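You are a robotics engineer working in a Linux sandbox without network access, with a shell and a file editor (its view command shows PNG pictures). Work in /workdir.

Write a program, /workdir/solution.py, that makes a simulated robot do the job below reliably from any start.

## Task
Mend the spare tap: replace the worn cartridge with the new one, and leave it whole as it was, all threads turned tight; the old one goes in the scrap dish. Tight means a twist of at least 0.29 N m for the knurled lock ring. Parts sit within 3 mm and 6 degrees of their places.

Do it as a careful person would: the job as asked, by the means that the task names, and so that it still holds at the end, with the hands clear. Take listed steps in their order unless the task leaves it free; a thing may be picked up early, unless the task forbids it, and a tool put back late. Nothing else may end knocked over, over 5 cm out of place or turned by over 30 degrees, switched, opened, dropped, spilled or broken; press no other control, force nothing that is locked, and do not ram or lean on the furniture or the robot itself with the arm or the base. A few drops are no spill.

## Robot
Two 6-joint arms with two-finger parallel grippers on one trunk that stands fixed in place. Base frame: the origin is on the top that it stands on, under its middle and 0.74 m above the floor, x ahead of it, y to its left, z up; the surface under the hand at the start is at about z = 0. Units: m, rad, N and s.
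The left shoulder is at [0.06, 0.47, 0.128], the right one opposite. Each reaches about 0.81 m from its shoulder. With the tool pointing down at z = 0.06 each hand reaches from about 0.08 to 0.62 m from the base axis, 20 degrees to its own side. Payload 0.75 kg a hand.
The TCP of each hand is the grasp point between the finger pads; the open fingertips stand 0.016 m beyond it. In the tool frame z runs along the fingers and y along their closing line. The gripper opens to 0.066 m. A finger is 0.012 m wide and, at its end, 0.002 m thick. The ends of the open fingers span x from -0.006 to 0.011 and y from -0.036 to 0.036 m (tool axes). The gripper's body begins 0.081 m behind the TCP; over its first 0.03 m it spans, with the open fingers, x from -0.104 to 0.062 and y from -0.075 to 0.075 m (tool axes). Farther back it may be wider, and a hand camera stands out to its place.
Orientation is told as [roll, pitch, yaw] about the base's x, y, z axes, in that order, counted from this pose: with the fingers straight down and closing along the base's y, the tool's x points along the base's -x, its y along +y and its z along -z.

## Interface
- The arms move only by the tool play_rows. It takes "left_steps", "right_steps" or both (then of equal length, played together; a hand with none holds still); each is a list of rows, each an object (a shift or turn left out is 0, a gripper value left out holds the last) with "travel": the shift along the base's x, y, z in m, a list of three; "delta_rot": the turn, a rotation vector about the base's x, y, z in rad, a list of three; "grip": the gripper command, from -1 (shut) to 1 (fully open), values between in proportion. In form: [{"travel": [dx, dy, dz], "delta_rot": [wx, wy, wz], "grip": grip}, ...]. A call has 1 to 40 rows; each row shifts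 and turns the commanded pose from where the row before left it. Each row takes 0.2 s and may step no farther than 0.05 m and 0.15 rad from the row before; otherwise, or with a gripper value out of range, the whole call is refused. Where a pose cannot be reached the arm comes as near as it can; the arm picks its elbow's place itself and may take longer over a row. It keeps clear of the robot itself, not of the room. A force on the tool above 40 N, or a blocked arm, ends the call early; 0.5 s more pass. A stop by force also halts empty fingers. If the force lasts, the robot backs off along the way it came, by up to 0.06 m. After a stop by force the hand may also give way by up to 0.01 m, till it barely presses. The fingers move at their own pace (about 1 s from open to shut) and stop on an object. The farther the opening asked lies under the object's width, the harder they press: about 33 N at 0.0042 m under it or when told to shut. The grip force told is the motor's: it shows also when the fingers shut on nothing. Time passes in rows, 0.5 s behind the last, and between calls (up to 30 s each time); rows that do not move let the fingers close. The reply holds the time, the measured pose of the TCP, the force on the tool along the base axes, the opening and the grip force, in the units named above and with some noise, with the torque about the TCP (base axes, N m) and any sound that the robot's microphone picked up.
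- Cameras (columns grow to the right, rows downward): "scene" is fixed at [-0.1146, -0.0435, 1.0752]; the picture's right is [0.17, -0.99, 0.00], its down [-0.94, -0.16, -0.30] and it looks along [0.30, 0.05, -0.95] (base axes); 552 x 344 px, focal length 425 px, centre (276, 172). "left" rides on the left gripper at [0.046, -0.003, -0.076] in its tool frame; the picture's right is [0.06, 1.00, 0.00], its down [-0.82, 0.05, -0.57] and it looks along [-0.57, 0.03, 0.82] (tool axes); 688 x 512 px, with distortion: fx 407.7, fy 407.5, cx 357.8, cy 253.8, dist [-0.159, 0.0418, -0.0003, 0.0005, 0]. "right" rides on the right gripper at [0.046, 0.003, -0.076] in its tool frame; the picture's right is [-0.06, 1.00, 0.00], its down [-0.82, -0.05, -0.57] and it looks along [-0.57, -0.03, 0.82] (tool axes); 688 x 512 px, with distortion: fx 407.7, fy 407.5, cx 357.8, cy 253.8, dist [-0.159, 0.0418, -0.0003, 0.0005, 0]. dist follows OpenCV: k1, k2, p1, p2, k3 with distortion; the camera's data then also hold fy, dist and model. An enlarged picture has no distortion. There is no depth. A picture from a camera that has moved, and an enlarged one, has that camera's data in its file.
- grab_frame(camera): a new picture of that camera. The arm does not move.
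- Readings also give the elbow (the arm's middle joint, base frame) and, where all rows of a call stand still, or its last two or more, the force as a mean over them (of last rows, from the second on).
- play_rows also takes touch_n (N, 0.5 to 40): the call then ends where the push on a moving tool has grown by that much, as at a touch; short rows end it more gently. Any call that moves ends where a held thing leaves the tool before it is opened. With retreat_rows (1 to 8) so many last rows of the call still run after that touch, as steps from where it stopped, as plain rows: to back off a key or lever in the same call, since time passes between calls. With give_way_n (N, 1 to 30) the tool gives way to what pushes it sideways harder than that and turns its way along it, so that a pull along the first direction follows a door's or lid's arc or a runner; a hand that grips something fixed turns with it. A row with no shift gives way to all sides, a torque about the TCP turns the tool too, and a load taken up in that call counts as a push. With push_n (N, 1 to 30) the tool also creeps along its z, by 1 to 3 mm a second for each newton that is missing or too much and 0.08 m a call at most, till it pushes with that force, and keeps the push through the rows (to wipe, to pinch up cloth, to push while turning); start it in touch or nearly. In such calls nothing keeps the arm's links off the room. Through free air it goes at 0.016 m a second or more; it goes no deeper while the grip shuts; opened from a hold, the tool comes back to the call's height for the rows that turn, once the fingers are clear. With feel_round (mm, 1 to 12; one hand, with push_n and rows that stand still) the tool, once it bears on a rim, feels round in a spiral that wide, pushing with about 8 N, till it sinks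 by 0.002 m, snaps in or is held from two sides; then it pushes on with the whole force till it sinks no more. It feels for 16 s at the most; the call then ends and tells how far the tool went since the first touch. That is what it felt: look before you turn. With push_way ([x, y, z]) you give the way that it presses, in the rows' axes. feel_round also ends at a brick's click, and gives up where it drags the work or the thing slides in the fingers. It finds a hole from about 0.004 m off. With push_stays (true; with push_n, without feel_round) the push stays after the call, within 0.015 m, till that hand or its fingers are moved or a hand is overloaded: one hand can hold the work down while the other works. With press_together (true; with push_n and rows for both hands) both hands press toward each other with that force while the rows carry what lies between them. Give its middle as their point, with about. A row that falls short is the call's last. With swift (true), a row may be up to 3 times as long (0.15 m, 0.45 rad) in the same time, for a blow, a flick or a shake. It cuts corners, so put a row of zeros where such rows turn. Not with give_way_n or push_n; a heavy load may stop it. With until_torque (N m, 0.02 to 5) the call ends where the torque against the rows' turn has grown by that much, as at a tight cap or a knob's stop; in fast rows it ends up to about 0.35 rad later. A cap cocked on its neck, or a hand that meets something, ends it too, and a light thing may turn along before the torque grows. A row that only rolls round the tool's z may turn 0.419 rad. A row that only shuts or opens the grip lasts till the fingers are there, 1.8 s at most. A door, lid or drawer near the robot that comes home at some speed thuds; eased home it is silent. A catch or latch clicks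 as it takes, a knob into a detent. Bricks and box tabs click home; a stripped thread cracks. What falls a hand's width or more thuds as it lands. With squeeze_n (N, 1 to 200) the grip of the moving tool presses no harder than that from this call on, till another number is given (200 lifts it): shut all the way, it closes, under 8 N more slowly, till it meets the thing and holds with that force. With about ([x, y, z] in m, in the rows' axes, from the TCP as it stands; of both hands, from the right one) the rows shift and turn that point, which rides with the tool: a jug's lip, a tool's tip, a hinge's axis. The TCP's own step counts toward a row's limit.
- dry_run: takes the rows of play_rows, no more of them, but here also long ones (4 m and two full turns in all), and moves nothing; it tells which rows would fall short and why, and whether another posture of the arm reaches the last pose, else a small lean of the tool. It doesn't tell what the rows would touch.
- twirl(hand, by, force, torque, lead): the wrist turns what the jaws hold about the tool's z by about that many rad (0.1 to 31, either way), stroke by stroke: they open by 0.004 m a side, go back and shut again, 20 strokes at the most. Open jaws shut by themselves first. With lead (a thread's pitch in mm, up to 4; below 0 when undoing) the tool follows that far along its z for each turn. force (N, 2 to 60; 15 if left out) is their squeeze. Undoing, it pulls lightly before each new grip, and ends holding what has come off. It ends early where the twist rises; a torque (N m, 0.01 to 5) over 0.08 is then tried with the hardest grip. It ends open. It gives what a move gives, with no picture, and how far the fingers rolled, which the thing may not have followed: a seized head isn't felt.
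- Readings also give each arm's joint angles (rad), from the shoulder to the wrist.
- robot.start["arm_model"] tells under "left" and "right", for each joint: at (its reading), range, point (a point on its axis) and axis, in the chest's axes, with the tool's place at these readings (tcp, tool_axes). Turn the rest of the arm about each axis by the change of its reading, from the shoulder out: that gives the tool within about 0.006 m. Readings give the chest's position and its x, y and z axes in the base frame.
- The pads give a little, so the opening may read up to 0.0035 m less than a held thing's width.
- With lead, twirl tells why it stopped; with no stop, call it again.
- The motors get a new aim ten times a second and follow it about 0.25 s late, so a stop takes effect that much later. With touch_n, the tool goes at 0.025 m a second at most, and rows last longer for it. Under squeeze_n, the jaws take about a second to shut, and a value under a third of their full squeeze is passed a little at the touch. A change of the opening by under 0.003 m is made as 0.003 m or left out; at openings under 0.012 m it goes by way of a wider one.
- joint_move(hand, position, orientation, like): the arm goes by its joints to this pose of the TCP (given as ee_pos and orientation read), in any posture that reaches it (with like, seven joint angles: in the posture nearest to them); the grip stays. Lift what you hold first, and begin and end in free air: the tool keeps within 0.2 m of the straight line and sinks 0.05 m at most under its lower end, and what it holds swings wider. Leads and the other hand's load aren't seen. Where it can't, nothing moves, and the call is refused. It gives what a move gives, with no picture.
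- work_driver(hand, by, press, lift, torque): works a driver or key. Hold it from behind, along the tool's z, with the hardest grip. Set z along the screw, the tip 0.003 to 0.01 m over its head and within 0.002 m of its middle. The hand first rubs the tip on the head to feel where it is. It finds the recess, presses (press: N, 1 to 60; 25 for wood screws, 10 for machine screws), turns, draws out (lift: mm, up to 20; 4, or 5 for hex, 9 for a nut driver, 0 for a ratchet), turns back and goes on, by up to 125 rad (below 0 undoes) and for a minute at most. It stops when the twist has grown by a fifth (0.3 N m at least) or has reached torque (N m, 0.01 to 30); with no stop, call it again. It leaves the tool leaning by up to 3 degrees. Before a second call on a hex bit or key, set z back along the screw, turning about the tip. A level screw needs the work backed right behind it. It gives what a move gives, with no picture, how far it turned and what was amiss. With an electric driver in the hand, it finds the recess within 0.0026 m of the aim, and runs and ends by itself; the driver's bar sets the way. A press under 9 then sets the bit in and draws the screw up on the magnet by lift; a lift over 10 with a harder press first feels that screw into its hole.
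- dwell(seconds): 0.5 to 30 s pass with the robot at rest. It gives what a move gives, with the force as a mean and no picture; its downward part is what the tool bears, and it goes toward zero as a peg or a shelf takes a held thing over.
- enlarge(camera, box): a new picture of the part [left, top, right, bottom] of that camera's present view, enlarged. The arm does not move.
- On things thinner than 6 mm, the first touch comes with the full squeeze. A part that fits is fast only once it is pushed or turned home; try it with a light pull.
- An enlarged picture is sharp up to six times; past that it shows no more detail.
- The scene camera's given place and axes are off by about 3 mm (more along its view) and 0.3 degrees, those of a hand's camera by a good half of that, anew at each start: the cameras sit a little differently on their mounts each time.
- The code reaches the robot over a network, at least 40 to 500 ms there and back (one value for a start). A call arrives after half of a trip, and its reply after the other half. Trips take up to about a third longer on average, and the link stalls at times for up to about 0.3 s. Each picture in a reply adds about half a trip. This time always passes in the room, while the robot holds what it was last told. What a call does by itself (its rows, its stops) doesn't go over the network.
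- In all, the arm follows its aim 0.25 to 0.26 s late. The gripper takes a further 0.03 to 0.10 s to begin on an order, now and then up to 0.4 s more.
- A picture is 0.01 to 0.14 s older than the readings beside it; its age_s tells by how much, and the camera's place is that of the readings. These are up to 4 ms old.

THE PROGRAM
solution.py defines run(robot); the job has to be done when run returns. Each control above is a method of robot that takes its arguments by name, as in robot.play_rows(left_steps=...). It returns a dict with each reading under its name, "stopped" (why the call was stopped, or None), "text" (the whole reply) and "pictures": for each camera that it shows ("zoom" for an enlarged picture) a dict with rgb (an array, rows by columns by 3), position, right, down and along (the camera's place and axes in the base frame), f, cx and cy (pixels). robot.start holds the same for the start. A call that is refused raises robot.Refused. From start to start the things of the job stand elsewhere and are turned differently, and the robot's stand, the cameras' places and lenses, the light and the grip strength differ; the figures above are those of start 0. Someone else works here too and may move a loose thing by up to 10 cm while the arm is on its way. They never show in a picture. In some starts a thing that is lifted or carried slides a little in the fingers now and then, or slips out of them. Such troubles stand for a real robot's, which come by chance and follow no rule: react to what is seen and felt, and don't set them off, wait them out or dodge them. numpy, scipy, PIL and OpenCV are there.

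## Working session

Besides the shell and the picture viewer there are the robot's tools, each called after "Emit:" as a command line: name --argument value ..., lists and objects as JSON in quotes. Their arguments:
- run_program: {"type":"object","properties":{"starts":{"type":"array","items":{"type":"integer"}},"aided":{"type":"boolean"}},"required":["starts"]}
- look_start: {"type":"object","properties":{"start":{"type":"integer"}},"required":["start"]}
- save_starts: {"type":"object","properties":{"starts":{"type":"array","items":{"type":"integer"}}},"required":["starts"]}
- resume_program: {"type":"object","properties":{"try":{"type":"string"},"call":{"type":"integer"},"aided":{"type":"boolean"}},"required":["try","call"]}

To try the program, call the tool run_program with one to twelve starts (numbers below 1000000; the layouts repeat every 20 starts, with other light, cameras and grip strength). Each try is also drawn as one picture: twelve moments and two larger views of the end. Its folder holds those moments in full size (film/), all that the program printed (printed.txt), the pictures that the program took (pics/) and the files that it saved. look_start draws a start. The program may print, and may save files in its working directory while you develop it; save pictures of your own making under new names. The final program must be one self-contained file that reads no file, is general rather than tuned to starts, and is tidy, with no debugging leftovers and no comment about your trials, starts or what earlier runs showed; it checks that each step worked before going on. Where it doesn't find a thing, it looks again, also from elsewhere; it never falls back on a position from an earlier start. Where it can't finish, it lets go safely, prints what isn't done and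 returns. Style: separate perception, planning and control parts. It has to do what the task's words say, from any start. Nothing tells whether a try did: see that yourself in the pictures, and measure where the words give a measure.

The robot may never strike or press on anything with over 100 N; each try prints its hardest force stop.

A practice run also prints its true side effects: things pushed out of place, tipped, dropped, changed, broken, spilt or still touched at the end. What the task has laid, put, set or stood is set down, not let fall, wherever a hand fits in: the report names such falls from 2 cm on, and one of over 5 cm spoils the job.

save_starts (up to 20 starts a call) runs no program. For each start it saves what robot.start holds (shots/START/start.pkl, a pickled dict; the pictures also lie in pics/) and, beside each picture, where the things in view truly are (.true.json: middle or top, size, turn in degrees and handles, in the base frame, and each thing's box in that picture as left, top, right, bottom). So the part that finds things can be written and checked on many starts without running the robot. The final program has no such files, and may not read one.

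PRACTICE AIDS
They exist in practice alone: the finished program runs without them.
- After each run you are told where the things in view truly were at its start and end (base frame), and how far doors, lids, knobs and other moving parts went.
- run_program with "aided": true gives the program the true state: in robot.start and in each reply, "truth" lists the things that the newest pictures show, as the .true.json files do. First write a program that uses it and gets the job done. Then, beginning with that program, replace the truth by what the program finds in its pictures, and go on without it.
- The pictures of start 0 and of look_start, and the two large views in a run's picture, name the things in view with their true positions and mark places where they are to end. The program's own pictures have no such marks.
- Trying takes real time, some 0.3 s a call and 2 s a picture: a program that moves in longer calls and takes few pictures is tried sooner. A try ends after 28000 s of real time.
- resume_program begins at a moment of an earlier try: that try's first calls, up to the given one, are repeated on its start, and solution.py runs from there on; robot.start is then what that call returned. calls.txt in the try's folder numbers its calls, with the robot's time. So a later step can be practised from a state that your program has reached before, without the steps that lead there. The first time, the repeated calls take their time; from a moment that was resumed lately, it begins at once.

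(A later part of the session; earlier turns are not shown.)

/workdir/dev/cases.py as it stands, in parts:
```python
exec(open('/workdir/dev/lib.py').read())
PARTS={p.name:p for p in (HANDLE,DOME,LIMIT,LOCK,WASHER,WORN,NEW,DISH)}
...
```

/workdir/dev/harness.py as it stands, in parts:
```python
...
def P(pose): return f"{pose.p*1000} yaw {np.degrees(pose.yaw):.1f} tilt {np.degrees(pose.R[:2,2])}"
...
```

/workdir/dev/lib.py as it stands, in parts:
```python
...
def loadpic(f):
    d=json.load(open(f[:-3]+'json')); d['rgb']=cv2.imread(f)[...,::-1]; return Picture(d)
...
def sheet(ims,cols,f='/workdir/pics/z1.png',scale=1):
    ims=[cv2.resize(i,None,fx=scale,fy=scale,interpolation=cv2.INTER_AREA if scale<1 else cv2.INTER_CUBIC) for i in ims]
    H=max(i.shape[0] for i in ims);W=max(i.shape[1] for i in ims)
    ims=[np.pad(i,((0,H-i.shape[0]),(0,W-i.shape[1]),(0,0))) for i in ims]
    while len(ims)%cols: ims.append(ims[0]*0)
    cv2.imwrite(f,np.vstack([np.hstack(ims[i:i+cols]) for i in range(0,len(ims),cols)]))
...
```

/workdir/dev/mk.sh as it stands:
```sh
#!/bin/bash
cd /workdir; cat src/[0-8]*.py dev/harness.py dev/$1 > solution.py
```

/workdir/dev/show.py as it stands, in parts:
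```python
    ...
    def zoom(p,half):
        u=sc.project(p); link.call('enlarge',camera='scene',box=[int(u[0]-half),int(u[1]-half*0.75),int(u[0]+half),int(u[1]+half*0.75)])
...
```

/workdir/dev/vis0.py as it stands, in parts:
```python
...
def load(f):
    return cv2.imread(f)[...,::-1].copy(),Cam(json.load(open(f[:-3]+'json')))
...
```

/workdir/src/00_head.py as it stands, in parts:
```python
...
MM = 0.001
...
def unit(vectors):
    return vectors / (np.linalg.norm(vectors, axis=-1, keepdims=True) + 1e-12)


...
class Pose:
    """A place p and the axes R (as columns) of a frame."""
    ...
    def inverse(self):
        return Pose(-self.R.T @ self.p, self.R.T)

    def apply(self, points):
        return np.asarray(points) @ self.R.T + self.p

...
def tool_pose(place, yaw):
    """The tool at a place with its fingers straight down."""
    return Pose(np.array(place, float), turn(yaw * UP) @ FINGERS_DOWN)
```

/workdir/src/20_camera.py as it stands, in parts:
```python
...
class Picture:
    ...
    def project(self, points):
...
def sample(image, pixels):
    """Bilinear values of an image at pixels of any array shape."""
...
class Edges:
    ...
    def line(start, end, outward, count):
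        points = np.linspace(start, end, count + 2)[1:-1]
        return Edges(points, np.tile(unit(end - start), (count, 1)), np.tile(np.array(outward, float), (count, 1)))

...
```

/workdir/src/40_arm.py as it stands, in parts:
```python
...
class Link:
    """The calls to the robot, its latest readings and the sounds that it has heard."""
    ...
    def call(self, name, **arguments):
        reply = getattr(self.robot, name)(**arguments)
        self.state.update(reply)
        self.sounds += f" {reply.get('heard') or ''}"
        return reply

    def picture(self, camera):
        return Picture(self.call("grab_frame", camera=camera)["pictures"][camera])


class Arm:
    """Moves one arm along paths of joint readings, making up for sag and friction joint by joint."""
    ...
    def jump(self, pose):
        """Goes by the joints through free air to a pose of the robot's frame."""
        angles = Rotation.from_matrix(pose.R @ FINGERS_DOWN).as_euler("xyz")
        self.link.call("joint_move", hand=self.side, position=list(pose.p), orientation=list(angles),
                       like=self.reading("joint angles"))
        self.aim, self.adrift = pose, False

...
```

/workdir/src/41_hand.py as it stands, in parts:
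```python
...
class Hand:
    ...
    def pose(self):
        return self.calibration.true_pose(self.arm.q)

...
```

Emit:
run_program --starts '[9,11,13,16,17,14,40,42,43,44,45,46]' --aided true

```text
start 9: the program ran to its end; ended at 715 s after 302 calls; force stops 0; side effects: none; picture: runs/035_start9/film.png
truly, at the start (base frame, m): new cartridge middle [0.268, -0.155, 0.047], turned -60.0 degrees; cover dome middle [0.223, 0.03, 0.129], turned -90.0 degrees; tap handle middle [0.19, 0.03, 0.168], turned -90.0 degrees; scrap dish inside top [0.168, -0.245, 0.013], turned -90.0 degrees; tap stand middle [0.231, 0.003, 0.065], turned -90.0 degrees; tap leaflet middle [0.444, -0.006, 0.133], turned -93.0 degrees; tap parts board middle [0.208, 0.03, 0.01], turned -90.0 degrees; scrap dish middle [0.168, -0.245, 0.022], turned -90.0 degrees; yellow t-shirt middle [0.369, -0.507, 0.037], its own corners (two of the hem, then the upper outer ends) [[0.373, -0.586, 0.006], [0.365, -0.514, 0.006], [0.467, -0.458, 0.006], [0.292, -0.562, 0.006]], the middle of its top edge [0.392, -0.423, 0.01], 21% lying open; filter leaflet middle [0.667, 0.03, 0.133], turned -90.0 degrees; washing basket middle [0.378, -0.51, 0.04], turned 0.0 degrees
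truly, at the end (base frame, m): cover dome middle [0.223, 0.029, 0.129], turned -90.0 degrees; tap handle middle [0.19, 0.029, 0.168], turned -90.0 degrees; worn cartridge middle [0.169, -0.243, 0.051], turned -90.0 degrees; scrap dish inside top [0.168, -0.245, 0.013], turned -90.0 degrees; scrap dish middle [0.168, -0.245, 0.022], turned -90.0 degrees; yellow t-shirt middle [0.369, -0.507, 0.037], its own corners (two of the hem, then the upper outer ends) [[0.373, -0.586, 0.006], [0.365, -0.514, 0.006], [0.467, -0.458, 0.006], [0.292, -0.562, 0.006]], the middle of its top edge [0.392, -0.423, 0.01], 21% lying open; washing basket middle [0.378, -0.51, 0.04], turned 0.0 degrees; tap stand middle [0.231, 0.002, 0.065], turned -90.0 degrees; tap leaflet middle [0.444, -0.006, 0.133], turned -93.0 degrees; tap parts board middle [0.208, 0.03, 0.01], turned -90.0 degrees; trap leaflet middle [0.667, 0.462, 0.133], turned -90.0 degrees

start 11: the program ran to its end; ended at 721 s after 309 calls; force stops 0; side effects: none; picture: runs/035_start11/film.png
truly, at the start (base frame, m): new cartridge middle [0.218, -0.205, 0.047], turned -60.0 degrees; cover dome middle [0.173, -0.02, 0.129], turned -90.0 degrees; tap handle middle [0.14, -0.02, 0.168], turned -90.0 degrees; scrap dish inside top [0.118, -0.295, 0.013], turned -90.0 degrees; yellow t-shirt middle [0.319, -0.557, 0.037], its own corners (two of the hem, then the upper outer ends) [[0.323, -0.636, 0.006], [0.315, -0.564, 0.006], [0.417, -0.508, 0.006], [0.242, -0.612, 0.006]], the middle of its top edge [0.342, -0.473, 0.01], 21% lying open; washing basket middle [0.328, -0.56, 0.04], turned 0.0 degrees; scrap dish middle [0.118, -0.295, 0.022], turned -90.0 degrees; trap leaflet middle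 [0.617, 0.412, 0.133], turned -90.0 degrees; tap leaflet middle [0.391, -0.049, 0.133], turned -85.0 degrees
truly, at the end (base frame, m): cover dome middle [0.173, -0.022, 0.129], turned -90.0 degrees; tap handle middle [0.14, -0.021, 0.168], turned -90.0 degrees; worn cartridge middle [0.118, -0.293, 0.051], turned -90.0 degrees; scrap dish inside top [0.118, -0.295, 0.013], turned -90.0 degrees; scrap dish middle [0.118, -0.295, 0.022], turned -90.0 degrees; yellow t-shirt middle [0.319, -0.557, 0.037], its own corners (two of the hem, then the upper outer ends) [[0.323, -0.636, 0.006], [0.315, -0.564, 0.006], [0.417, -0.508, 0.006], [0.242, -0.612, 0.006]], the middle of its top edge [0.342, -0.473, 0.01], 21% lying open; washing basket middle [0.328, -0.56, 0.04], turned 0.0 degrees; tap stand middle [0.181, -0.048, 0.065], turned -90.0 degrees; tap leaflet middle [0.391, -0.049, 0.133], turned -85.0 degrees; tap parts board middle [0.158, -0.021, 0.01], turned -90.0 degrees; trap leaflet middle [0.617, 0.412, 0.133], turned -90.0 degrees

start 13: the program ran to its end; ended at 791 s after 327 calls; force stops 0; side effects: none; picture: runs/035_start13/film.png
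truly, at the start (base frame, m): new cartridge middle [0.268, -0.155, 0.047], turned -60.0 degrees; cover dome middle [0.223, 0.03, 0.129], turned -90.0 degrees; tap handle middle [0.19, 0.03, 0.168], turned -90.0 degrees; scrap dish inside top [0.168, -0.245, 0.013], turned -90.0 degrees; scrap dish middle [0.168, -0.245, 0.022], turned -90.0 degrees; tap stand middle [0.231, 0.003, 0.065], turned -90.0 degrees; tap leaflet middle [0.442, 0.073, 0.133], turned -86.0 degrees; tap parts board middle [0.208, 0.03, 0.01], turned -90.0 degrees; yellow t-shirt middle [0.369, -0.507, 0.037], its own corners (two of the hem, then the upper outer ends) [[0.373, -0.586, 0.006], [0.365, -0.514, 0.006], [0.467, -0.458, 0.006], [0.292, -0.562, 0.006]], the middle of its top edge [0.392, -0.423, 0.01], 21% lying open; washing basket middle [0.378, -0.51, 0.04], turned 0.0 degrees; trap leaflet middle [0.667, 0.462, 0.133], turned -90.0 degrees
truly, at the end (base frame, m): cover dome middle [0.223, 0.029, 0.129], turned -90.0 degrees; tap handle middle [0.19, 0.03, 0.168], turned -91.0 degrees; worn cartridge middle [0.167, -0.245, 0.051], turned -89.0 degrees; scrap dish inside top [0.168, -0.245, 0.013], turned -90.0 degrees; scrap dish middle [0.168, -0.245, 0.022], turned -90.0 degrees; yellow t-shirt middle [0.369, -0.507, 0.037], its own corners (two of the hem, then the upper outer ends) [[0.373, -0.586, 0.006], [0.365, -0.514, 0.006], [0.467, -0.458, 0.006], [0.292, -0.562, 0.006]], the middle of its top edge [0.392, -0.423, 0.01], 21% lying open; washing basket middle [0.378, -0.51, 0.04], turned 0.0 degrees; tap stand middle [0.23, 0.003, 0.065], turned -90.0 degrees; tap leaflet middle [0.442, 0.073, 0.133], turned -86.0 degrees; tap parts board middle [0.208, 0.03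, 0.01], turned -90.0 degrees; trap leaflet middle [0.667, 0.462, 0.133], turned -90.0 degrees

start 16: the program ran to its end; ended at 716 s after 309 calls; force stops 0; side effects: none; picture: runs/035_start16/film.png
truly, at the start (base frame, m): new cartridge middle [0.218, -0.205, 0.047], turned -60.0 degrees; cover dome middle [0.173, -0.02, 0.129], turned -90.0 degrees; tap handle middle [0.14, -0.02, 0.168], turned -90.0 degrees; scrap dish inside top [0.118, -0.295, 0.013], turned -90.0 degrees; yellow t-shirt middle [0.319, -0.557, 0.037], its own corners (two of the hem, then the upper outer ends) [[0.323, -0.636, 0.006], [0.315, -0.564, 0.006], [0.417, -0.508, 0.006], [0.242, -0.612, 0.006]], the middle of its top edge [0.342, -0.473, 0.01], 21% lying open; washing basket middle [0.328, -0.56, 0.04], turned 0.0 degrees; trap leaflet middle [0.617, 0.412, 0.133], turned -90.0 degrees; scrap dish middle [0.118, -0.295, 0.022], turned -90.0 degrees; tap leaflet middle [0.387, -0.063, 0.133], turned -92.0 degrees
truly, at the end (base frame, m): cover dome middle [0.174, -0.022, 0.129], turned -90.0 degrees; tap handle middle [0.14, -0.023, 0.168], turned -88.0 degrees; worn cartridge middle [0.118, -0.295, 0.051], turned -90.0 degrees; scrap dish inside top [0.118, -0.295, 0.013], turned -90.0 degrees; scrap dish middle [0.118, -0.295, 0.022], turned -90.0 degrees; yellow t-shirt middle [0.319, -0.557, 0.037], its own corners (two of the hem, then the upper outer ends) [[0.323, -0.636, 0.006], [0.315, -0.564, 0.006], [0.417, -0.508, 0.006], [0.242, -0.612, 0.006]], the middle of its top edge [0.342, -0.473, 0.01], 21% lying open; washing basket middle [0.328, -0.56, 0.04], turned 0.0 degrees; tap stand middle [0.181, -0.049, 0.065], turned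 -90.0 degrees; tap leaflet middle [0.387, -0.063, 0.133], turned -92.0 degrees; tap parts board middle [0.158, -0.021, 0.01], turned -90.0 degrees; trap leaflet middle [0.617, 0.412, 0.133], turned -90.0 degrees

start 17: the program ran to its end; ended at 725 s after 300 calls; force stops 0; side effects: none; picture: runs/035_start17/film.png
truly, at the start (base frame, m): new cartridge middle [0.268, -0.155, 0.047], turned -60.0 degrees; cover dome middle [0.223, 0.03, 0.129], turned -90.0 degrees; tap handle middle [0.19, 0.03, 0.168], turned -90.0 degrees; scrap dish inside top [0.168, -0.245, 0.013], turned -90.0 degrees; scrap dish middle [0.168, -0.245, 0.022], turned -90.0 degrees; tap leaflet middle [0.442, 0.011, 0.133], turned -86.0 degrees; tap stand middle [0.231, 0.003, 0.065], turned -90.0 degrees; tap parts board middle [0.208, 0.03, 0.01], turned -90.0 degrees; yellow t-shirt middle [0.369, -0.507, 0.037], its own corners (two of the hem, then the upper outer ends) [[0.373, -0.586, 0.006], [0.365, -0.514, 0.006], [0.467, -0.458, 0.006], [0.292, -0.562, 0.006]], the middle of its top edge [0.392, -0.423, 0.01], 21% lying open; trap leaflet middle [0.667, 0.462, 0.133], turned -90.0 degrees; washing basket middle [0.378, -0.51, 0.04], turned 0.0 degrees
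truly, at the end (base frame, m): cover dome middle [0.223, 0.03, 0.129], turned -90.0 degrees; tap handle middle [0.19, 0.031, 0.168], turned -91.0 degrees; worn cartridge middle [0.168, -0.244, 0.051], turned -91.0 degrees; scrap dish inside top [0.168, -0.245, 0.013], turned -90.0 degrees; scrap dish middle [0.168, -0.245, 0.022], turned -90.0 degrees; yellow t-shirt middle [0.369, -0.507, 0.037], its own corners (two of the hem, then the upper outer ends) [[0.373, -0.586, 0.006], [0.365, -0.514, 0.006], [0.467, -0.458, 0.006], [0.292, -0.562, 0.006]], the middle of its top edge [0.392, -0.423, 0.01], 21% lying open; washing basket middle [0.378, -0.51, 0.04], turned 0.0 degrees; tap stand middle [0.231, 0.003, 0.065], turned -90.0 degrees; tap parts board middle [0.208, 0.03, 0.01], turned -90.0 degrees; tap leaflet middle [0.442, 0.011, 0.133], turned -86.0 degrees; trap leaflet middle [0.667, 0.462, 0.133], turned -90.0 degrees

start 14: the program ran to its end; ended at 779 s after 294 calls; force stops 0; side effects: none; picture: runs/035_start14/film.png
truly, at the start (base frame, m): new cartridge middle [0.218, -0.205, 0.047], turned -60.0 degrees; cover dome middle [0.173, -0.02, 0.129], turned -90.0 degrees; tap handle middle [0.14, -0.02, 0.168], turned -90.0 degrees; scrap dish inside top [0.118, -0.295, 0.013], turned -90.0 degrees; yellow t-shirt middle [0.319, -0.557, 0.037], its own corners (two of the hem, then the upper outer ends) [[0.323, -0.636, 0.006], [0.315, -0.564, 0.006], [0.417, -0.508, 0.006], [0.242, -0.612, 0.006]], the middle of its top edge [0.342, -0.473, 0.01], 21% lying open; washing basket middle [0.328, -0.56, 0.04], turned 0.0 degrees; scrap dish middle [0.118, -0.295, 0.022], turned -90.0 degrees; trap leaflet middle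 [0.617, 0.412, 0.133], turned -90.0 degrees
truly, at the end (base frame, m): cover dome middle [0.174, -0.019, 0.129], turned -91.0 degrees; tap handle middle [0.14, -0.019, 0.168], turned -90.0 degrees; worn cartridge middle [0.118, -0.294, 0.051], turned -90.0 degrees; scrap dish inside top [0.118, -0.295, 0.013], turned -90.0 degrees; scrap dish middle [0.118, -0.295, 0.022], turned -90.0 degrees; yellow t-shirt middle [0.319, -0.557, 0.037], its own corners (two of the hem, then the upper outer ends) [[0.323, -0.636, 0.006], [0.315, -0.564, 0.006], [0.417, -0.508, 0.006], [0.242, -0.612, 0.006]], the middle of its top edge [0.342, -0.473, 0.01], 21% lying open; washing basket middle [0.328, -0.56, 0.04], turned 0.0 degrees; tap leaflet middle [0.39, 0.066, 0.133], turned -88.0 degrees; tap stand middle [0.181, -0.046, 0.065], turned -90.0 degrees; tap parts board middle [0.158, -0.02, 0.01], turned -90.0 degrees; trap leaflet middle [0.617, 0.412, 0.133], turned -90.0 degrees

start 40: the program ran to its end; ended at 94 s after 28 calls; force stops 0; side effects: none; picture: runs/035_start40/film.png
truly, at the start (base frame, m): new cartridge middle [0.268, -0.155, 0.047], turned -60.0 degrees; cover dome middle [0.223, 0.03, 0.129], turned -90.0 degrees; tap handle middle [0.19, 0.03, 0.168], turned -90.0 degrees; scrap dish inside top [0.168, -0.245, 0.013], turned -90.0 degrees; tap stand middle [0.231, 0.003, 0.065], turned -90.0 degrees; tap leaflet middle [0.444, 0.047, 0.133], turned -87.0 degrees; tap parts board middle [0.208, 0.03, 0.01], turned -90.0 degrees; scrap dish middle [0.168, -0.245, 0.022], turned -90.0 degrees; yellow t-shirt middle [0.369, -0.507, 0.037], its own corners (two of the hem, then the upper outer ends) [[0.373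, -0.586, 0.006], [0.365, -0.514, 0.006], [0.467, -0.458, 0.006], [0.292, -0.562, 0.006]], the middle of its top edge [0.392, -0.423, 0.01], 21% lying open; filter leaflet middle [0.667, 0.03, 0.133], turned -90.0 degrees; washing basket middle [0.378, -0.51, 0.04], turned 0.0 degrees
truly, at the end (base frame, m): new cartridge middle [0.268, -0.155, 0.047], turned -60.0 degrees; cover dome middle [0.223, 0.03, 0.129], turned -90.0 degrees; tap handle middle [0.2, 0.205, 0.021], turned 73.0 degrees; worn cartridge middle [0.223, 0.03, 0.128], turned -90.0 degrees; scrap dish inside top [0.168, -0.245, 0.013], turned -90.0 degrees; tap stand middle [0.23, 0.003, 0.065], turned -90.0 degrees; tap parts board middle [0.208, 0.03, 0.01], turned -90.0 degrees; scrap dish middle [0.168, -0.245, 0.022], turned -90.0 degrees; tap leaflet middle [0.444, 0.047, 0.133], turned -87.0 degrees; yellow t-shirt middle [0.369, -0.507, 0.037], its own corners (two of the hem, then the upper outer ends) [[0.373, -0.586, 0.006], [0.365, -0.514, 0.006], [0.467, -0.458, 0.006], [0.292, -0.562, 0.006]], the middle of its top edge [0.392, -0.423, 0.01], 21% lying open; washing basket middle [0.378, -0.51, 0.04], turned 0.0 degrees

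start 42: the program ran to its end; ended at 662 s after 284 calls; force stops 0; side effects: none; picture: runs/035_start42/film.png
truly, at the start (base frame, m): new cartridge middle [0.268, -0.155, 0.047], turned -60.0 degrees; cover dome middle [0.223, 0.03, 0.129], turned -90.0 degrees; tap handle middle [0.19, 0.03, 0.168], turned -90.0 degrees; scrap dish inside top [0.168, -0.245, 0.013], turned -90.0 degrees; tap stand middle [0.231, 0.003, 0.065], turned -90.0 degrees; tap leaflet middle [0.439, -0.011, 0.133], turned -93.0 degrees; tap parts board middle [0.208, 0.03, 0.01], turned -90.0 degrees; scrap dish middle [0.168, -0.245, 0.022], turned -90.0 degrees; yellow t-shirt middle [0.369, -0.507, 0.037], its own corners (two of the hem, then the upper outer ends) [[0.373, -0.586, 0.006], [0.365, -0.514, 0.006], [0.467, -0.458, 0.006], [0.292, -0.562, 0.006]], the middle of its top edge [0.392, -0.423, 0.01], 21% lying open; washing basket middle [0.378, -0.51, 0.04], turned 0.0 degrees; filter leaflet middle [0.667, 0.03, 0.133], turned -90.0 degrees
truly, at the end (base frame, m): cover dome middle [0.223, 0.029, 0.129], turned -90.0 degrees; tap handle middle [0.19, 0.029, 0.168], turned -91.0 degrees; worn cartridge middle [0.169, -0.241, 0.051], turned -90.0 degrees; scrap dish inside top [0.168, -0.245, 0.013], turned -90.0 degrees; scrap dish middle [0.168, -0.245, 0.022], turned -90.0 degrees; yellow t-shirt middle [0.369, -0.507, 0.037], its own corners (two of the hem, then the upper outer ends) [[0.373, -0.586, 0.006], [0.365, -0.514, 0.006], [0.467, -0.458, 0.006], [0.292, -0.562, 0.006]], the middle of its top edge [0.392, -0.423, 0.01], 21% lying open; washing basket middle [0.378, -0.51, 0.04], turned 0.0 degrees; tap stand middle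 [0.231, 0.002, 0.065], turned -90.0 degrees; tap leaflet middle [0.439, -0.011, 0.133], turned -93.0 degrees; tap parts board middle [0.208, 0.029, 0.01], turned -90.0 degrees; trap leaflet middle [0.667, 0.462, 0.133], turned -90.0 degrees

start 43: the program ran to its end; ended at 691 s after 316 calls; force stops 0; side effects: none; picture: runs/035_start43/film.png
truly, at the start (base frame, m): new cartridge middle [0.268, -0.155, 0.047], turned -60.0 degrees; cover dome middle [0.223, 0.03, 0.129], turned -90.0 degrees; tap handle middle [0.19, 0.03, 0.168], turned -90.0 degrees; scrap dish inside top [0.168, -0.245, 0.013], turned -90.0 degrees; scrap dish middle [0.168, -0.245, 0.022], turned -90.0 degrees; tap stand middle [0.231, 0.003, 0.065], turned -90.0 degrees; tap parts board middle [0.208, 0.03, 0.01], turned -90.0 degrees; yellow t-shirt middle [0.369, -0.507, 0.037], its own corners (two of the hem, then the upper outer ends) [[0.373, -0.586, 0.006], [0.365, -0.514, 0.006], [0.467, -0.458, 0.006], [0.292, -0.562, 0.006]], the middle of its top edge [0.392, -0.423, 0.01], 21% lying open; washing basket middle [0.378, -0.51, 0.04], turned 0.0 degrees; tap leaflet middle [0.439, 0.115, 0.133], turned -93.0 degrees; trap leaflet middle [0.667, 0.462, 0.133], turned -90.0 degrees
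truly, at the end (base frame, m): cover dome middle [0.223, 0.03, 0.129], turned -90.0 degrees; tap handle middle [0.19, 0.03, 0.168], turned -91.0 degrees; worn cartridge middle [0.168, -0.242, 0.051], turned -90.0 degrees; scrap dish inside top [0.168, -0.245, 0.013], turned -90.0 degrees; scrap dish middle [0.168, -0.245, 0.022], turned -90.0 degrees; yellow t-shirt middle [0.369, -0.507, 0.037], its own corners (two of the hem, then the upper outer ends) [[0.373, -0.586, 0.006], [0.365, -0.514, 0.006], [0.467, -0.458, 0.006], [0.292, -0.562, 0.006]], the middle of its top edge [0.392, -0.423, 0.01], 21% lying open; washing basket middle [0.378, -0.51, 0.04], turned 0.0 degrees; tap leaflet middle [0.439, 0.115, 0.133], turned -93.0 degrees; tap stand middle [0.231, 0.003, 0.065], turned -90.0 degrees; tap parts board middle [0.208, 0.03, 0.01], turned -90.0 degrees; trap leaflet middle [0.667, 0.462, 0.133], turned -90.0 degrees

start 44: the program ran to its end; ended at 773 s after 318 calls; force stops 8, the hardest at 53 N; side effects: none; picture: runs/035_start44/film.png
truly, at the start (base frame, m): new cartridge middle [0.268, -0.155, 0.047], turned -60.0 degrees; cover dome middle [0.223, 0.03, 0.129], turned -90.0 degrees; tap handle middle [0.19, 0.03, 0.168], turned -90.0 degrees; scrap dish inside top [0.168, -0.245, 0.013], turned -90.0 degrees; scrap dish middle [0.168, -0.245, 0.022], turned -90.0 degrees; tap leaflet middle [0.435, -0.03, 0.133], turned -93.0 degrees; tap stand middle [0.231, 0.003, 0.065], turned -90.0 degrees; tap parts board middle [0.208, 0.03, 0.01], turned -90.0 degrees; yellow t-shirt middle [0.369, -0.507, 0.037], its own corners (two of the hem, then the upper outer ends) [[0.373, -0.586, 0.006], [0.365, -0.514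, 0.006], [0.467, -0.458, 0.006], [0.292, -0.562, 0.006]], the middle of its top edge [0.392, -0.423, 0.01], 21% lying open; washing basket middle [0.378, -0.51, 0.04], turned 0.0 degrees; trap leaflet middle [0.667, 0.462, 0.133], turned -90.0 degrees
truly, at the end (base frame, m): new cartridge middle [0.224, 0.028, 0.128], turned -91.0 degrees; cover dome middle [0.224, 0.028, 0.129], turned -90.0 degrees; tap handle middle [0.224, 0.171, 0.025], turned -83.0 degrees; worn cartridge middle [0.168, -0.243, 0.051], turned -89.0 degrees; scrap dish inside top [0.168, -0.245, 0.013], turned -90.0 degrees; tap stand middle [0.232, 0.0, 0.065], turned -91.0 degrees; tap parts board middle [0.209, 0.029, 0.01], turned -90.0 degrees; scrap dish middle [0.168, -0.245, 0.022], turned -90.0 degrees; tap leaflet middle [0.435, -0.03, 0.133], turned -93.0 degrees; yellow t-shirt middle [0.369, -0.507, 0.037], its own corners (two of the hem, then the upper outer ends) [[0.373, -0.586, 0.006], [0.365, -0.514, 0.006], [0.467, -0.458, 0.006], [0.292, -0.562, 0.006]], the middle of its top edge [0.392, -0.423, 0.01], 21% lying open; washing basket middle [0.378, -0.51, 0.04], turned 0.0 degrees; filter leaflet middle [0.667, 0.03, 0.133], turned -90.0 degrees

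start 45: the program ran to its end; ended at 663 s after 300 calls; force stops 0; side effects: none; picture: runs/035_start45/film.png
truly, at the start (base frame, m): new cartridge middle [0.268, -0.155, 0.047], turned -60.0 degrees; cover dome middle [0.223, 0.03, 0.129], turned -90.0 degrees; tap handle middle [0.19, 0.03, 0.168], turned -90.0 degrees; scrap dish inside top [0.168, -0.245, 0.013], turned -90.0 degrees; tap stand middle [0.231, 0.003, 0.065], turned -90.0 degrees; tap leaflet middle [0.444, -0.04, 0.133], turned -86.0 degrees; tap parts board middle [0.208, 0.03, 0.01], turned -90.0 degrees; scrap dish middle [0.168, -0.245, 0.022], turned -90.0 degrees; yellow t-shirt middle [0.369, -0.507, 0.037], its own corners (two of the hem, then the upper outer ends) [[0.373, -0.586, 0.006], [0.365, -0.514, 0.006], [0.467, -0.458, 0.006], [0.292, -0.562, 0.006]], the middle of its top edge [0.392, -0.423, 0.01], 21% lying open; washing basket middle [0.378, -0.51, 0.04], turned 0.0 degrees; filter leaflet middle [0.667, 0.03, 0.133], turned -90.0 degrees
truly, at the end (base frame, m): cover dome middle [0.223, 0.03, 0.129], turned -90.0 degrees; tap handle middle [0.19, 0.03, 0.168], turned -90.0 degrees; worn cartridge middle [0.17, -0.243, 0.051], turned -90.0 degrees; scrap dish inside top [0.168, -0.245, 0.013], turned -90.0 degrees; scrap dish middle [0.168, -0.245, 0.022], turned -90.0 degrees; yellow t-shirt middle [0.369, -0.507, 0.037], its own corners (two of the hem, then the upper outer ends) [[0.373, -0.586, 0.006], [0.365, -0.514, 0.006], [0.467, -0.458, 0.006], [0.292, -0.562, 0.006]], the middle of its top edge [0.392, -0.423, 0.01], 21% lying open; washing basket middle [0.378, -0.51, 0.04], turned 0.0 degrees; tap leaflet middle [0.444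, -0.04, 0.133], turned -86.0 degrees; tap stand middle [0.231, 0.003, 0.065], turned -90.0 degrees; tap parts board middle [0.208, 0.03, 0.01], turned -90.0 degrees; trap leaflet middle [0.667, 0.462, 0.133], turned -90.0 degrees

start 46: the program ran to its end; ended at 734 s after 301 calls; force stops 0; side effects: none; picture: runs/035_start46/film.png
truly, at the start (base frame, m): new cartridge middle [0.268, -0.155, 0.047], turned -60.0 degrees; cover dome middle [0.223, 0.03, 0.129], turned -90.0 degrees; tap handle middle [0.19, 0.03, 0.168], turned -90.0 degrees; scrap dish inside top [0.238, -0.248, 0.013], turned -8.0 degrees; tap stand middle [0.231, 0.003, 0.065], turned -90.0 degrees; tap leaflet middle [0.437, 0.048, 0.133], turned -94.0 degrees; tap parts board middle [0.208, 0.03, 0.01], turned -90.0 degrees; scrap dish middle [0.238, -0.248, 0.022], turned -8.0 degrees; yellow t-shirt middle [0.369, -0.507, 0.037], its own corners (two of the hem, then the upper outer ends) [[0.373, -0.586, 0.006], [0.365, -0.514, 0.006], [0.467, -0.458, 0.006], [0.292, -0.562, 0.006]], the middle of its top edge [0.392, -0.423, 0.01], 21% lying open; filter leaflet middle [0.667, 0.03, 0.133], turned -90.0 degrees; washing basket middle [0.378, -0.51, 0.04], turned 0.0 degrees
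truly, at the end (base frame, m): cover dome middle [0.223, 0.031, 0.129], turned -90.0 degrees; tap handle middle [0.189, 0.031, 0.168], turned -90.0 degrees; worn cartridge middle [0.235, -0.259, 0.05], turned -90.0 degrees; scrap dish inside top [0.238, -0.248, 0.013], turned -8.0 degrees; scrap dish middle [0.238, -0.248, 0.022], turned -8.0 degrees; yellow t-shirt middle [0.369, -0.507, 0.037], its own corners (two of the hem, then the upper outer ends) [[0.373, -0.586, 0.006], [0.365, -0.514, 0.006], [0.467, -0.458, 0.006], [0.292, -0.562, 0.006]], the middle of its top edge [0.392, -0.423, 0.01], 21% lying open; washing basket middle [0.378, -0.51, 0.04], turned 0.0 degrees; tap stand middle [0.23, 0.004, 0.065], turned -90.0 degrees; tap parts board middle [0.208, 0.03, 0.01], turned -90.0 degrees; tap leaflet middle [0.437, 0.048, 0.133], turned -94.0 degrees; trap leaflet middle [0.667, 0.462, 0.133], turned -90.0 degrees
```

```bash
cd /workdir; python3 dev/sm.py 035 | cut -c1-170 | grep -v '^$' | head -120
```

```text
##### 035_start11
== 4 take off the lock ring (call 51, t 118)
    held lock ring 0.89 101 [-44.2 302.2  51.5] err [-0.2  0.2  0. ] (yaw -120) slide [-0.3  0.2  5.5  0.  -0.3 -0. ]
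== 6 find the new cartridge and the dish (call 105, t 251)
    threaded new cartridge 0.00 0  TRUE [  45.  -185.     9.5] yaw 30.0  tilt 0
== 13 put back the cover dome (call 250, t 588)
    near cover dome 0.13 25 [-40.2 241.2   9.1] err [24.8 11.2  0.1] (yaw -0)
    threaded cover dome 0.00 0  TRUE [-65. 230.   9.] yaw -0.0  tilt 0
== DONE (call 309, t 721)
##### 035_start13
== 6 find the new cartridge and the dish (call 110, t 268)
    threaded new cartridge 0.00 0  TRUE [  45.  -185.     9.5] yaw 30.0  tilt 0
== 7 put the worn cartridge in the scrap dish (call 114, t 278)
    near scrap dish 0.79 147 [ -55.3 -272.4    8.4] err [-0.3  2.6 -1.1] -0.0
== 13 put back the cover dome (call 258, t 612)
    near cover dome 0.54 101 [ -0.1  -0.4 109. ] err [-0.1 -0.4 -1. ] (yaw -0)
    anywhere cover dome 0.27 40 [145.7 -37.3   0.3] err [ 145.7  -37.3 -109.7] (yaw -0)
== 14 put back the handle (call 283, t 672)
    near handle 0.60 58 [  1.7  -0.4 151.8] err [ 2.7 -0.4 -1.4] -0.5
    anywhere handle 0.38 51 [ 20.3 -81.6  17.4] err [  21.3  -81.6 -135.8] -154.9 8s
    held handle 0.70 61 [  0.3   0.6 176.1] err [-0.7  0.7  3.9] 1.4 slide [ 1.   0.1 -1.6  0.2  1.   1.4]
    lower False calls 309-316 miss [-1.6  0.1  4.7 -0.5 -0.   0.1] F [-4.  9. -3.]
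== DONE (call 327, t 791)
##### 035_start14
== 1 take off the handle (call 6, t 17)
    anywhere handle 0.34 46 [ 21.2 -84.   16.1] err [  21.2  -84.  -136.1] -154.4 8s
    lower False calls 19-21 miss [-0.7  1.   3.1 -0.1  0.1  0.3] F [-1.  5.  7.]
== 3 take off the heat limit ring (call 38, t 106)
    anywhere heat limit ring 0.00 0 [17.7 -9.8 16.4] err [  17.7   -9.8 -117.1] (yaw -0)
== 6 find the new cartridge and the dish (call 104, t 289)
    threaded new cartridge 0.00 0  TRUE [  45.  -185.     9.5] yaw 30.0  tilt 0
== 13 put back the cover dome (call 245, t 646)
    anywhere cover dome 0.31 43 [124.7 -35.8   1.2] err [ 123.7  -35.8 -108.8] (yaw -1)
== DONE (call 294, t 779)
##### 035_start16
== 1 take off the handle (call 6, t 16)
    held handle 0.64 54 [-16.5 165.4  50. ] err [-0.5  0.   2.8] 0.9 slide [ 1.8 -0.1 -1.7  0.3  0.7  0.2]
    lower False calls 19-22 miss [ 0.4 -0.2  3.3 -0.3 -0.2 -0.1] F [-1.  3.  2.]
== 6 find the new cartridge and the dish (call 113, t 268)
    threaded new cartridge 0.00 0  TRUE [  45.  -185.     9.5] yaw 30.0  tilt 0
== 8 fit the new cartridge (call 132, t 313)
    held new cartridge 0.76 72 [ -1.9   0.3 132.2] err [-1.9  1.3  0.7] 0.4 truetilt 2 slide [ 0.1 -0.  -0.6  0.2  0.3 -0.2]
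== DONE (call 309, t 716)
##### 035_start17
== 1 take off the handle (call 6, t 16)
    held handle 0.69 61 [-17.1 167.2  51. ] err [-2.1  0.8  1.8] 1.0 slide [ 3.4  0.  -1.2  0.3  4.1 -0.2]
== 6 find the new cartridge and the dish (call 106, t 258)
    threaded new cartridge 0.00 0  TRUE [  45.  -185.     9.5] yaw 30.0  tilt 0
== DONE (call 300, t 725)
##### 035_start40
== 1 take off the handle (call 6, t 16)
  ! 16 stopped in row 7 (left hand): the held thing left the tool; the commanded pose is now the measured one
Trying again: the left hand was stopped on its way.
    anywhere handle 0.43 51 [21.5 47.1 17.1] err [  76.1 -137.5   11.9] -78.1 truetilt 176 8s
    threaded handle 0.26 36 [  6.    3.3 153.8] err [  60.5 -181.4  148.6] -17.2 truetilt 176
    anywhere handle 0.56 48 [-95.2 206.6   8.9] err [-40.7  22.    3.7] 3.9 truetilt 176 8s
    threaded handle 0.00 0 [  3.9   3.1 152. ] err [  58.5 -181.6  146.8] 13.0 truetilt 176
    anywhere handle 0.62 28 [254.5 113.5   0.3] err [309.  -71.1  -4.9] 65.6 truetilt 176 8s
    threaded handle 0.44 56 [  2.8   4.  155.8] err [  57.3 -180.6  150.6] 163.5 truetilt 176
    anywhere handle 0.38 36 [ 22.9 196.9   9.5] err [77.4 12.3  4.3] -149.5 truetilt 176 7s
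    threaded handle 0.00 0  TRUE [-54.6 184.6   5.2] yaw 163.0  tilt 176
    anywhere handle 0.44 51 [19.1 43.8 17.4] err [  73.6 -140.9   12.2] -78.1 truetilt 176 8s
    threaded handle 0.25 30 [  0.8  -3.2 190.9] err [  55.4 -187.8  185.7] 31.6 truetilt 176
Traceback (most recent call last):
run>main>do_steps>do>take_off>transfer>approach>search><run_path>.Failure: the handle is not to be found
##### 035_start42
== 1 take off the handle (call 6, t 16)
    held handle 0.56 54 [-14.2 166.7  41.1] err [ 3.8 -1.7 -6.1] 0.5 slide [-3.3  0.5  6.   0.4 -1.4  0.4]
== 3 take off the heat limit ring (call 39, t 89)
    anywhere heat limit ring 0.00 0 [ 29.4 -20.8  16.4] err [  29.4  -20.8 -117.1] (yaw -0)
== 6 find the new cartridge and the dish (call 105, t 247)
    threaded new cartridge 0.00 0  TRUE [  45.  -185.     9.5] yaw 30.0  tilt 0
== DONE (call 284, t 662)
##### 035_start43
== 6 find the new cartridge and the dish (call 106, t 239)
    threaded new cartridge 0.00 0  TRUE [  45.  -185.     9.5] yaw 30.0  tilt 0
== 7 put the worn cartridge in the scrap dish (call 110, t 248)
    near scrap dish 0.99 123 [ -55.3 -271.7    8. ] err [-0.3  3.3 -1.5] 0.0
== 13 put back the cover dome (call 266, t 580)
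    anywhere cover dome 0.38 36 [-220.2  -48.2    0.8] err [-220.2  -48.2 -109.2] (yaw -0)
== DONE (call 316, t 691)
##### 035_start44
== 4 take off the lock ring (call 50, t 122)
    held lock ring 0.95 109 [-45.4 299.7  54. ] err [-0.4 -0.3  0.5] (yaw -121) truetilt 2 slide [-1.8  0.1  2.2 -0.2  1.9  0. ]
== 6 find the new cartridge and the dish (call 101, t 255)
    threaded new cartridge 0.00 0  TRUE [  45.  -185.     9.5] yaw 30.0  tilt 0
== 7 put the worn cartridge in the scrap dish (call 105, t 265)
    held worn cartridge 0.61 60 [ -57.4 -272.1   88. ] err [-0.4  1.9  2.5] -1.1 truetilt 3 slide [-3.8 -0.1  1.7 -0.2 -4.   1.2]
    lower False calls 115-118 miss [ 0.5  1.1  3.9  0.4 -0.1  0. ] F [ 2.  2. 10.]
== 11 put back the lock ring (call 158, t 393)
    held lock ring 0.88 99 [  2.4  -0.8 174.1] err [-0.6 -0.8  0.6] (yaw -120) truetilt 4 slide [ 0.2  0.2  3.5 -0.   4.2  0. ]
== 12 put back the heat limit ring (call 230, t 559)
    lower False calls 239-246 miss [ 0.2  0.1  3.4 -0.4 -0.3  0. ] F [-3.  7. -4.]
== 13 put back the cover dome (call 249, t 610)
    held cover dome 0.89 135 [  0.8   1.4 169.4] err [-0.2  0.4  0.4] (yaw -0) truetilt 3 slide [0.5 0.1 6.6 0.2 2.4 0. ]
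== 14 put back the handle (call 274, t 671)
    near handle 0.20 20 [-15.3 163.7   8.8] err [-49.   18.7  -0.4] -1.5
    threaded handle 0.00 0  TRUE [ 33.8 145.    9.2] yaw 7.0  tilt 0
  ! 281 stopped in row 7 (left hand): the force on the tool passed its limit at 40 N (the readings are from after the stop); the commanded pose is now the mea
Trying again: the left hand was stopped on its way.
  ! 288 stopped in row 6 (left hand): the force on the tool passed its limit at 53 N (the readings are from after the stop); the commanded pose is now the mea
Trying again: the left hand was stopped on its way.
  ! 294 stopped in row 7 (left hand): the force on the tool passed its limit at 49 N (the readings are from after the stop); the commanded pose is now the mea
Trying again: the left hand was stopped on its way.
  ! 298 stopped in row 9 (left hand): the force on the tool passed its limit at 50 N (the readings are from after the stop); the commanded pose is now the mea
Trying again: the left hand was stopped on its way.
  ! 302 stopped in row 9 (left hand): the force on the tool passed its limit at 50 N (the readings are from after the stop); the commanded pose is now the mea
Trying again: the left hand was stopped on its way.
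  ! 307 stopped in row 9 (left hand): the force on the tool passed its limit at 50 N (the readings are from after the stop); the commanded pose is now the mea
Trying again: the left hand was stopped on its way.
  ! 312 stopped in row 9 (left hand): the force on the tool passed its limit at 49 N (the readings are from after the stop); the commanded pose is now the mea
Trying again: the left hand was stopped on its way.
  ! 316 stopped in row 10 (left hand): the force on the tool passed its limit at 45 N (the readings are from after the stop); the commanded pose is now the me
Trying again: the left hand was stopped on its way.
  MOVED 317 tap stand [0. 0. 0.] -1.0
Traceback (most recent call last):
run>main>do_steps>do><run_path>.Failure: it went wrong again and again
##### 035_start45
== 1 take off the handle (call 6, t 16)
    held handle 0.72 62 [-18.3 166.2  51.2] err [-2.3  0.2  2. ] 0.5 slide [ 3.9  0.1 -1.8  0.2  4.4 -0.4]
```

```bash
cd /workdir; cat > dev/e21.py <<'EOF'
def axes(z,y):
    z=unit(np.array(z,float)); y=np.array(y,float); y=unit(y-(y@z)*z); return np.array([np.cross(y,z),y,z]).T
def main(robot):
    link=Link(robot); a=Arm(link,'left'); r=Arm(link,'right')
    r.jump(tool_pose((0.3,-0.42,0.3),0))
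    sc=link.picture('scene'); out=[]
    p=np.array([0.27,0.0,0.42]); look=unit(p+[0,0.08,0]-sc.pose.p)
    z=np.array([0.35,-0.9,0.]); z=unit(z-(z@look)*look)
    for y in (look,np.cross(z,look),-look,-np.cross(z,look)):
        try: a.jump(Pose(p,axes(z,y)))
        except Exception as e: print('refused',e); continue
        u=sc.project(a.pose.apply([0,0,-0.09]))
        rep=link.call('enlarge',camera='scene',box=[int(max(0,u[0]-130)),int(max(0,u[1]-90)),int(u[0]+110),int(u[1]+90)])
        out.append((a.pose.p,a.pose.R,a.q)); print(np.degrees(a.q))
    pickle.dump(out,open('out.pkl','wb'))
EOF
dev/mk.sh e21.py
```

```text
(no output)
```

Emit:
run_program --starts '[0]'

```text
start 0: the program ran to its end; ended at 11 s after 10 calls; force stops 0; side effects: none; picture: runs/036_start0/film.png
truly, at the start (base frame, m): new cartridge middle [0.268, -0.155, 0.047], turned -60.0 degrees; cover dome middle [0.223, 0.03, 0.129], turned -90.0 degrees; tap handle middle [0.19, 0.03, 0.168], turned -90.0 degrees; scrap dish inside top [0.168, -0.245, 0.013], turned -90.0 degrees; scrap dish middle [0.168, -0.245, 0.022], turned -90.0 degrees; yellow t-shirt middle [0.369, -0.507, 0.037], its own corners (two of the hem, then the upper outer ends) [[0.373, -0.586, 0.006], [0.365, -0.514, 0.006], [0.467, -0.458, 0.006], [0.292, -0.562, 0.006]], the middle of its top edge [0.392, -0.423, 0.01], 21% lying open; washing basket middle [0.378, -0.51, 0.04], turned 0.0 degrees; tap stand middle [0.231, 0.003, 0.065], turned -90.0 degrees; tap leaflet middle [0.444, 0.046, 0.133], turned -87.0 degrees; trap leaflet middle [0.667, 0.462, 0.133], turned -90.0 degrees; tap parts board middle [0.208, 0.03, 0.01], turned -90.0 degrees
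truly, at the end (base frame, m): new cartridge middle [0.268, -0.155, 0.047], turned -60.0 degrees; cover dome middle [0.223, 0.03, 0.129], turned -90.0 degrees; tap handle middle [0.19, 0.03, 0.168], turned -90.0 degrees; scrap dish inside top [0.168, -0.245, 0.013], turned -90.0 degrees; yellow t-shirt middle [0.369, -0.507, 0.037], its own corners (two of the hem, then the upper outer ends) [[0.373, -0.586, 0.006], [0.365, -0.514, 0.006], [0.467, -0.458, 0.006], [0.292, -0.562, 0.006]], the middle of its top edge [0.392, -0.423, 0.01], 21% lying open; washing basket middle [0.378, -0.51, 0.04], turned 0.0 degrees; scrap dish middle [0.168, -0.245, 0.022], turned -90.0 degrees; tap stand middle [0.231, 0.003, 0.065], turned -90.0 degrees; tap leaflet middle [0.444, 0.046, 0.133], turned -87.0 degrees; tap parts board middle [0.208, 0.03, 0.01], turned -90.0 degrees
```

```bash
cd /workdir; cat runs/036_start0/notes.txt; cat > dev/g1.py <<'EOF'
exec(open('/workdir/dev/lib.py').read())
out=pickle.load(open('runs/036_start0/out.pkl','rb')); fs=sorted(glob.glob('runs/036_start0/pics/*zoom.png')); ims=[]
for (p,R,q),f in zip(out,fs):
    pic=loadpic(f); T=Pose(p,R); eye=T.inverse().apply(pic.pose.p); ax=0 if abs(eye[1])>abs(eye[0]) else 1
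    zs=np.arange(-230,40,0.4); xs=np.arange(-130,130,0.4); P=np.zeros((len(xs),len(zs),3)); P[...,ax]=xs[:,None]; P[...,2]=zs[None]
    im=np.clip(sample(pic.rgb,pic.project(T.apply(P*MM)))*1.6,0,255).astype(np.uint8)[...,::-1].copy()
    for v in range(-220,40,20): cv2.line(im,(int((v+230)/0.4),0),(int((v+230)/0.4),649),(0,255,0) if v%100==0 else (0,130,0),1); cv2.putText(im,str(v),(int((v+230)/0.4),12),0,0.4,(0,255,255))
    for v in range(-120,130,20): cv2.line(im,(0,int((v+130)/0.4)),(674,int((v+130)/0.4)),(0,255,0) if v%100==0 else (0,130,0),1); cv2.putText(im,'xy'[ax]+str(v),(0,int((v+130)/0.4)),0,0.4,(0,255,255))
    ims.append(im); print(eye)
sheet(ims,2)
EOF
python3 dev/g1.py
```

```text
[ 63.3  -8.1 101.9 -49.4  -7.9 107.5]
[ 63.5  -8.1 102.  -51.2  -7.8  19.6]
[ 63.5  -8.1 102.  -50.3  -7.8 -71.3]
[  63.5   -8.   102.   -48.6   -7.9 -162.8]
[-0.02 -0.76 -0.08]
[-0.76  0.02 -0.08]
[ 0.02  0.76 -0.08]
[ 0.76 -0.02 -0.08]
```

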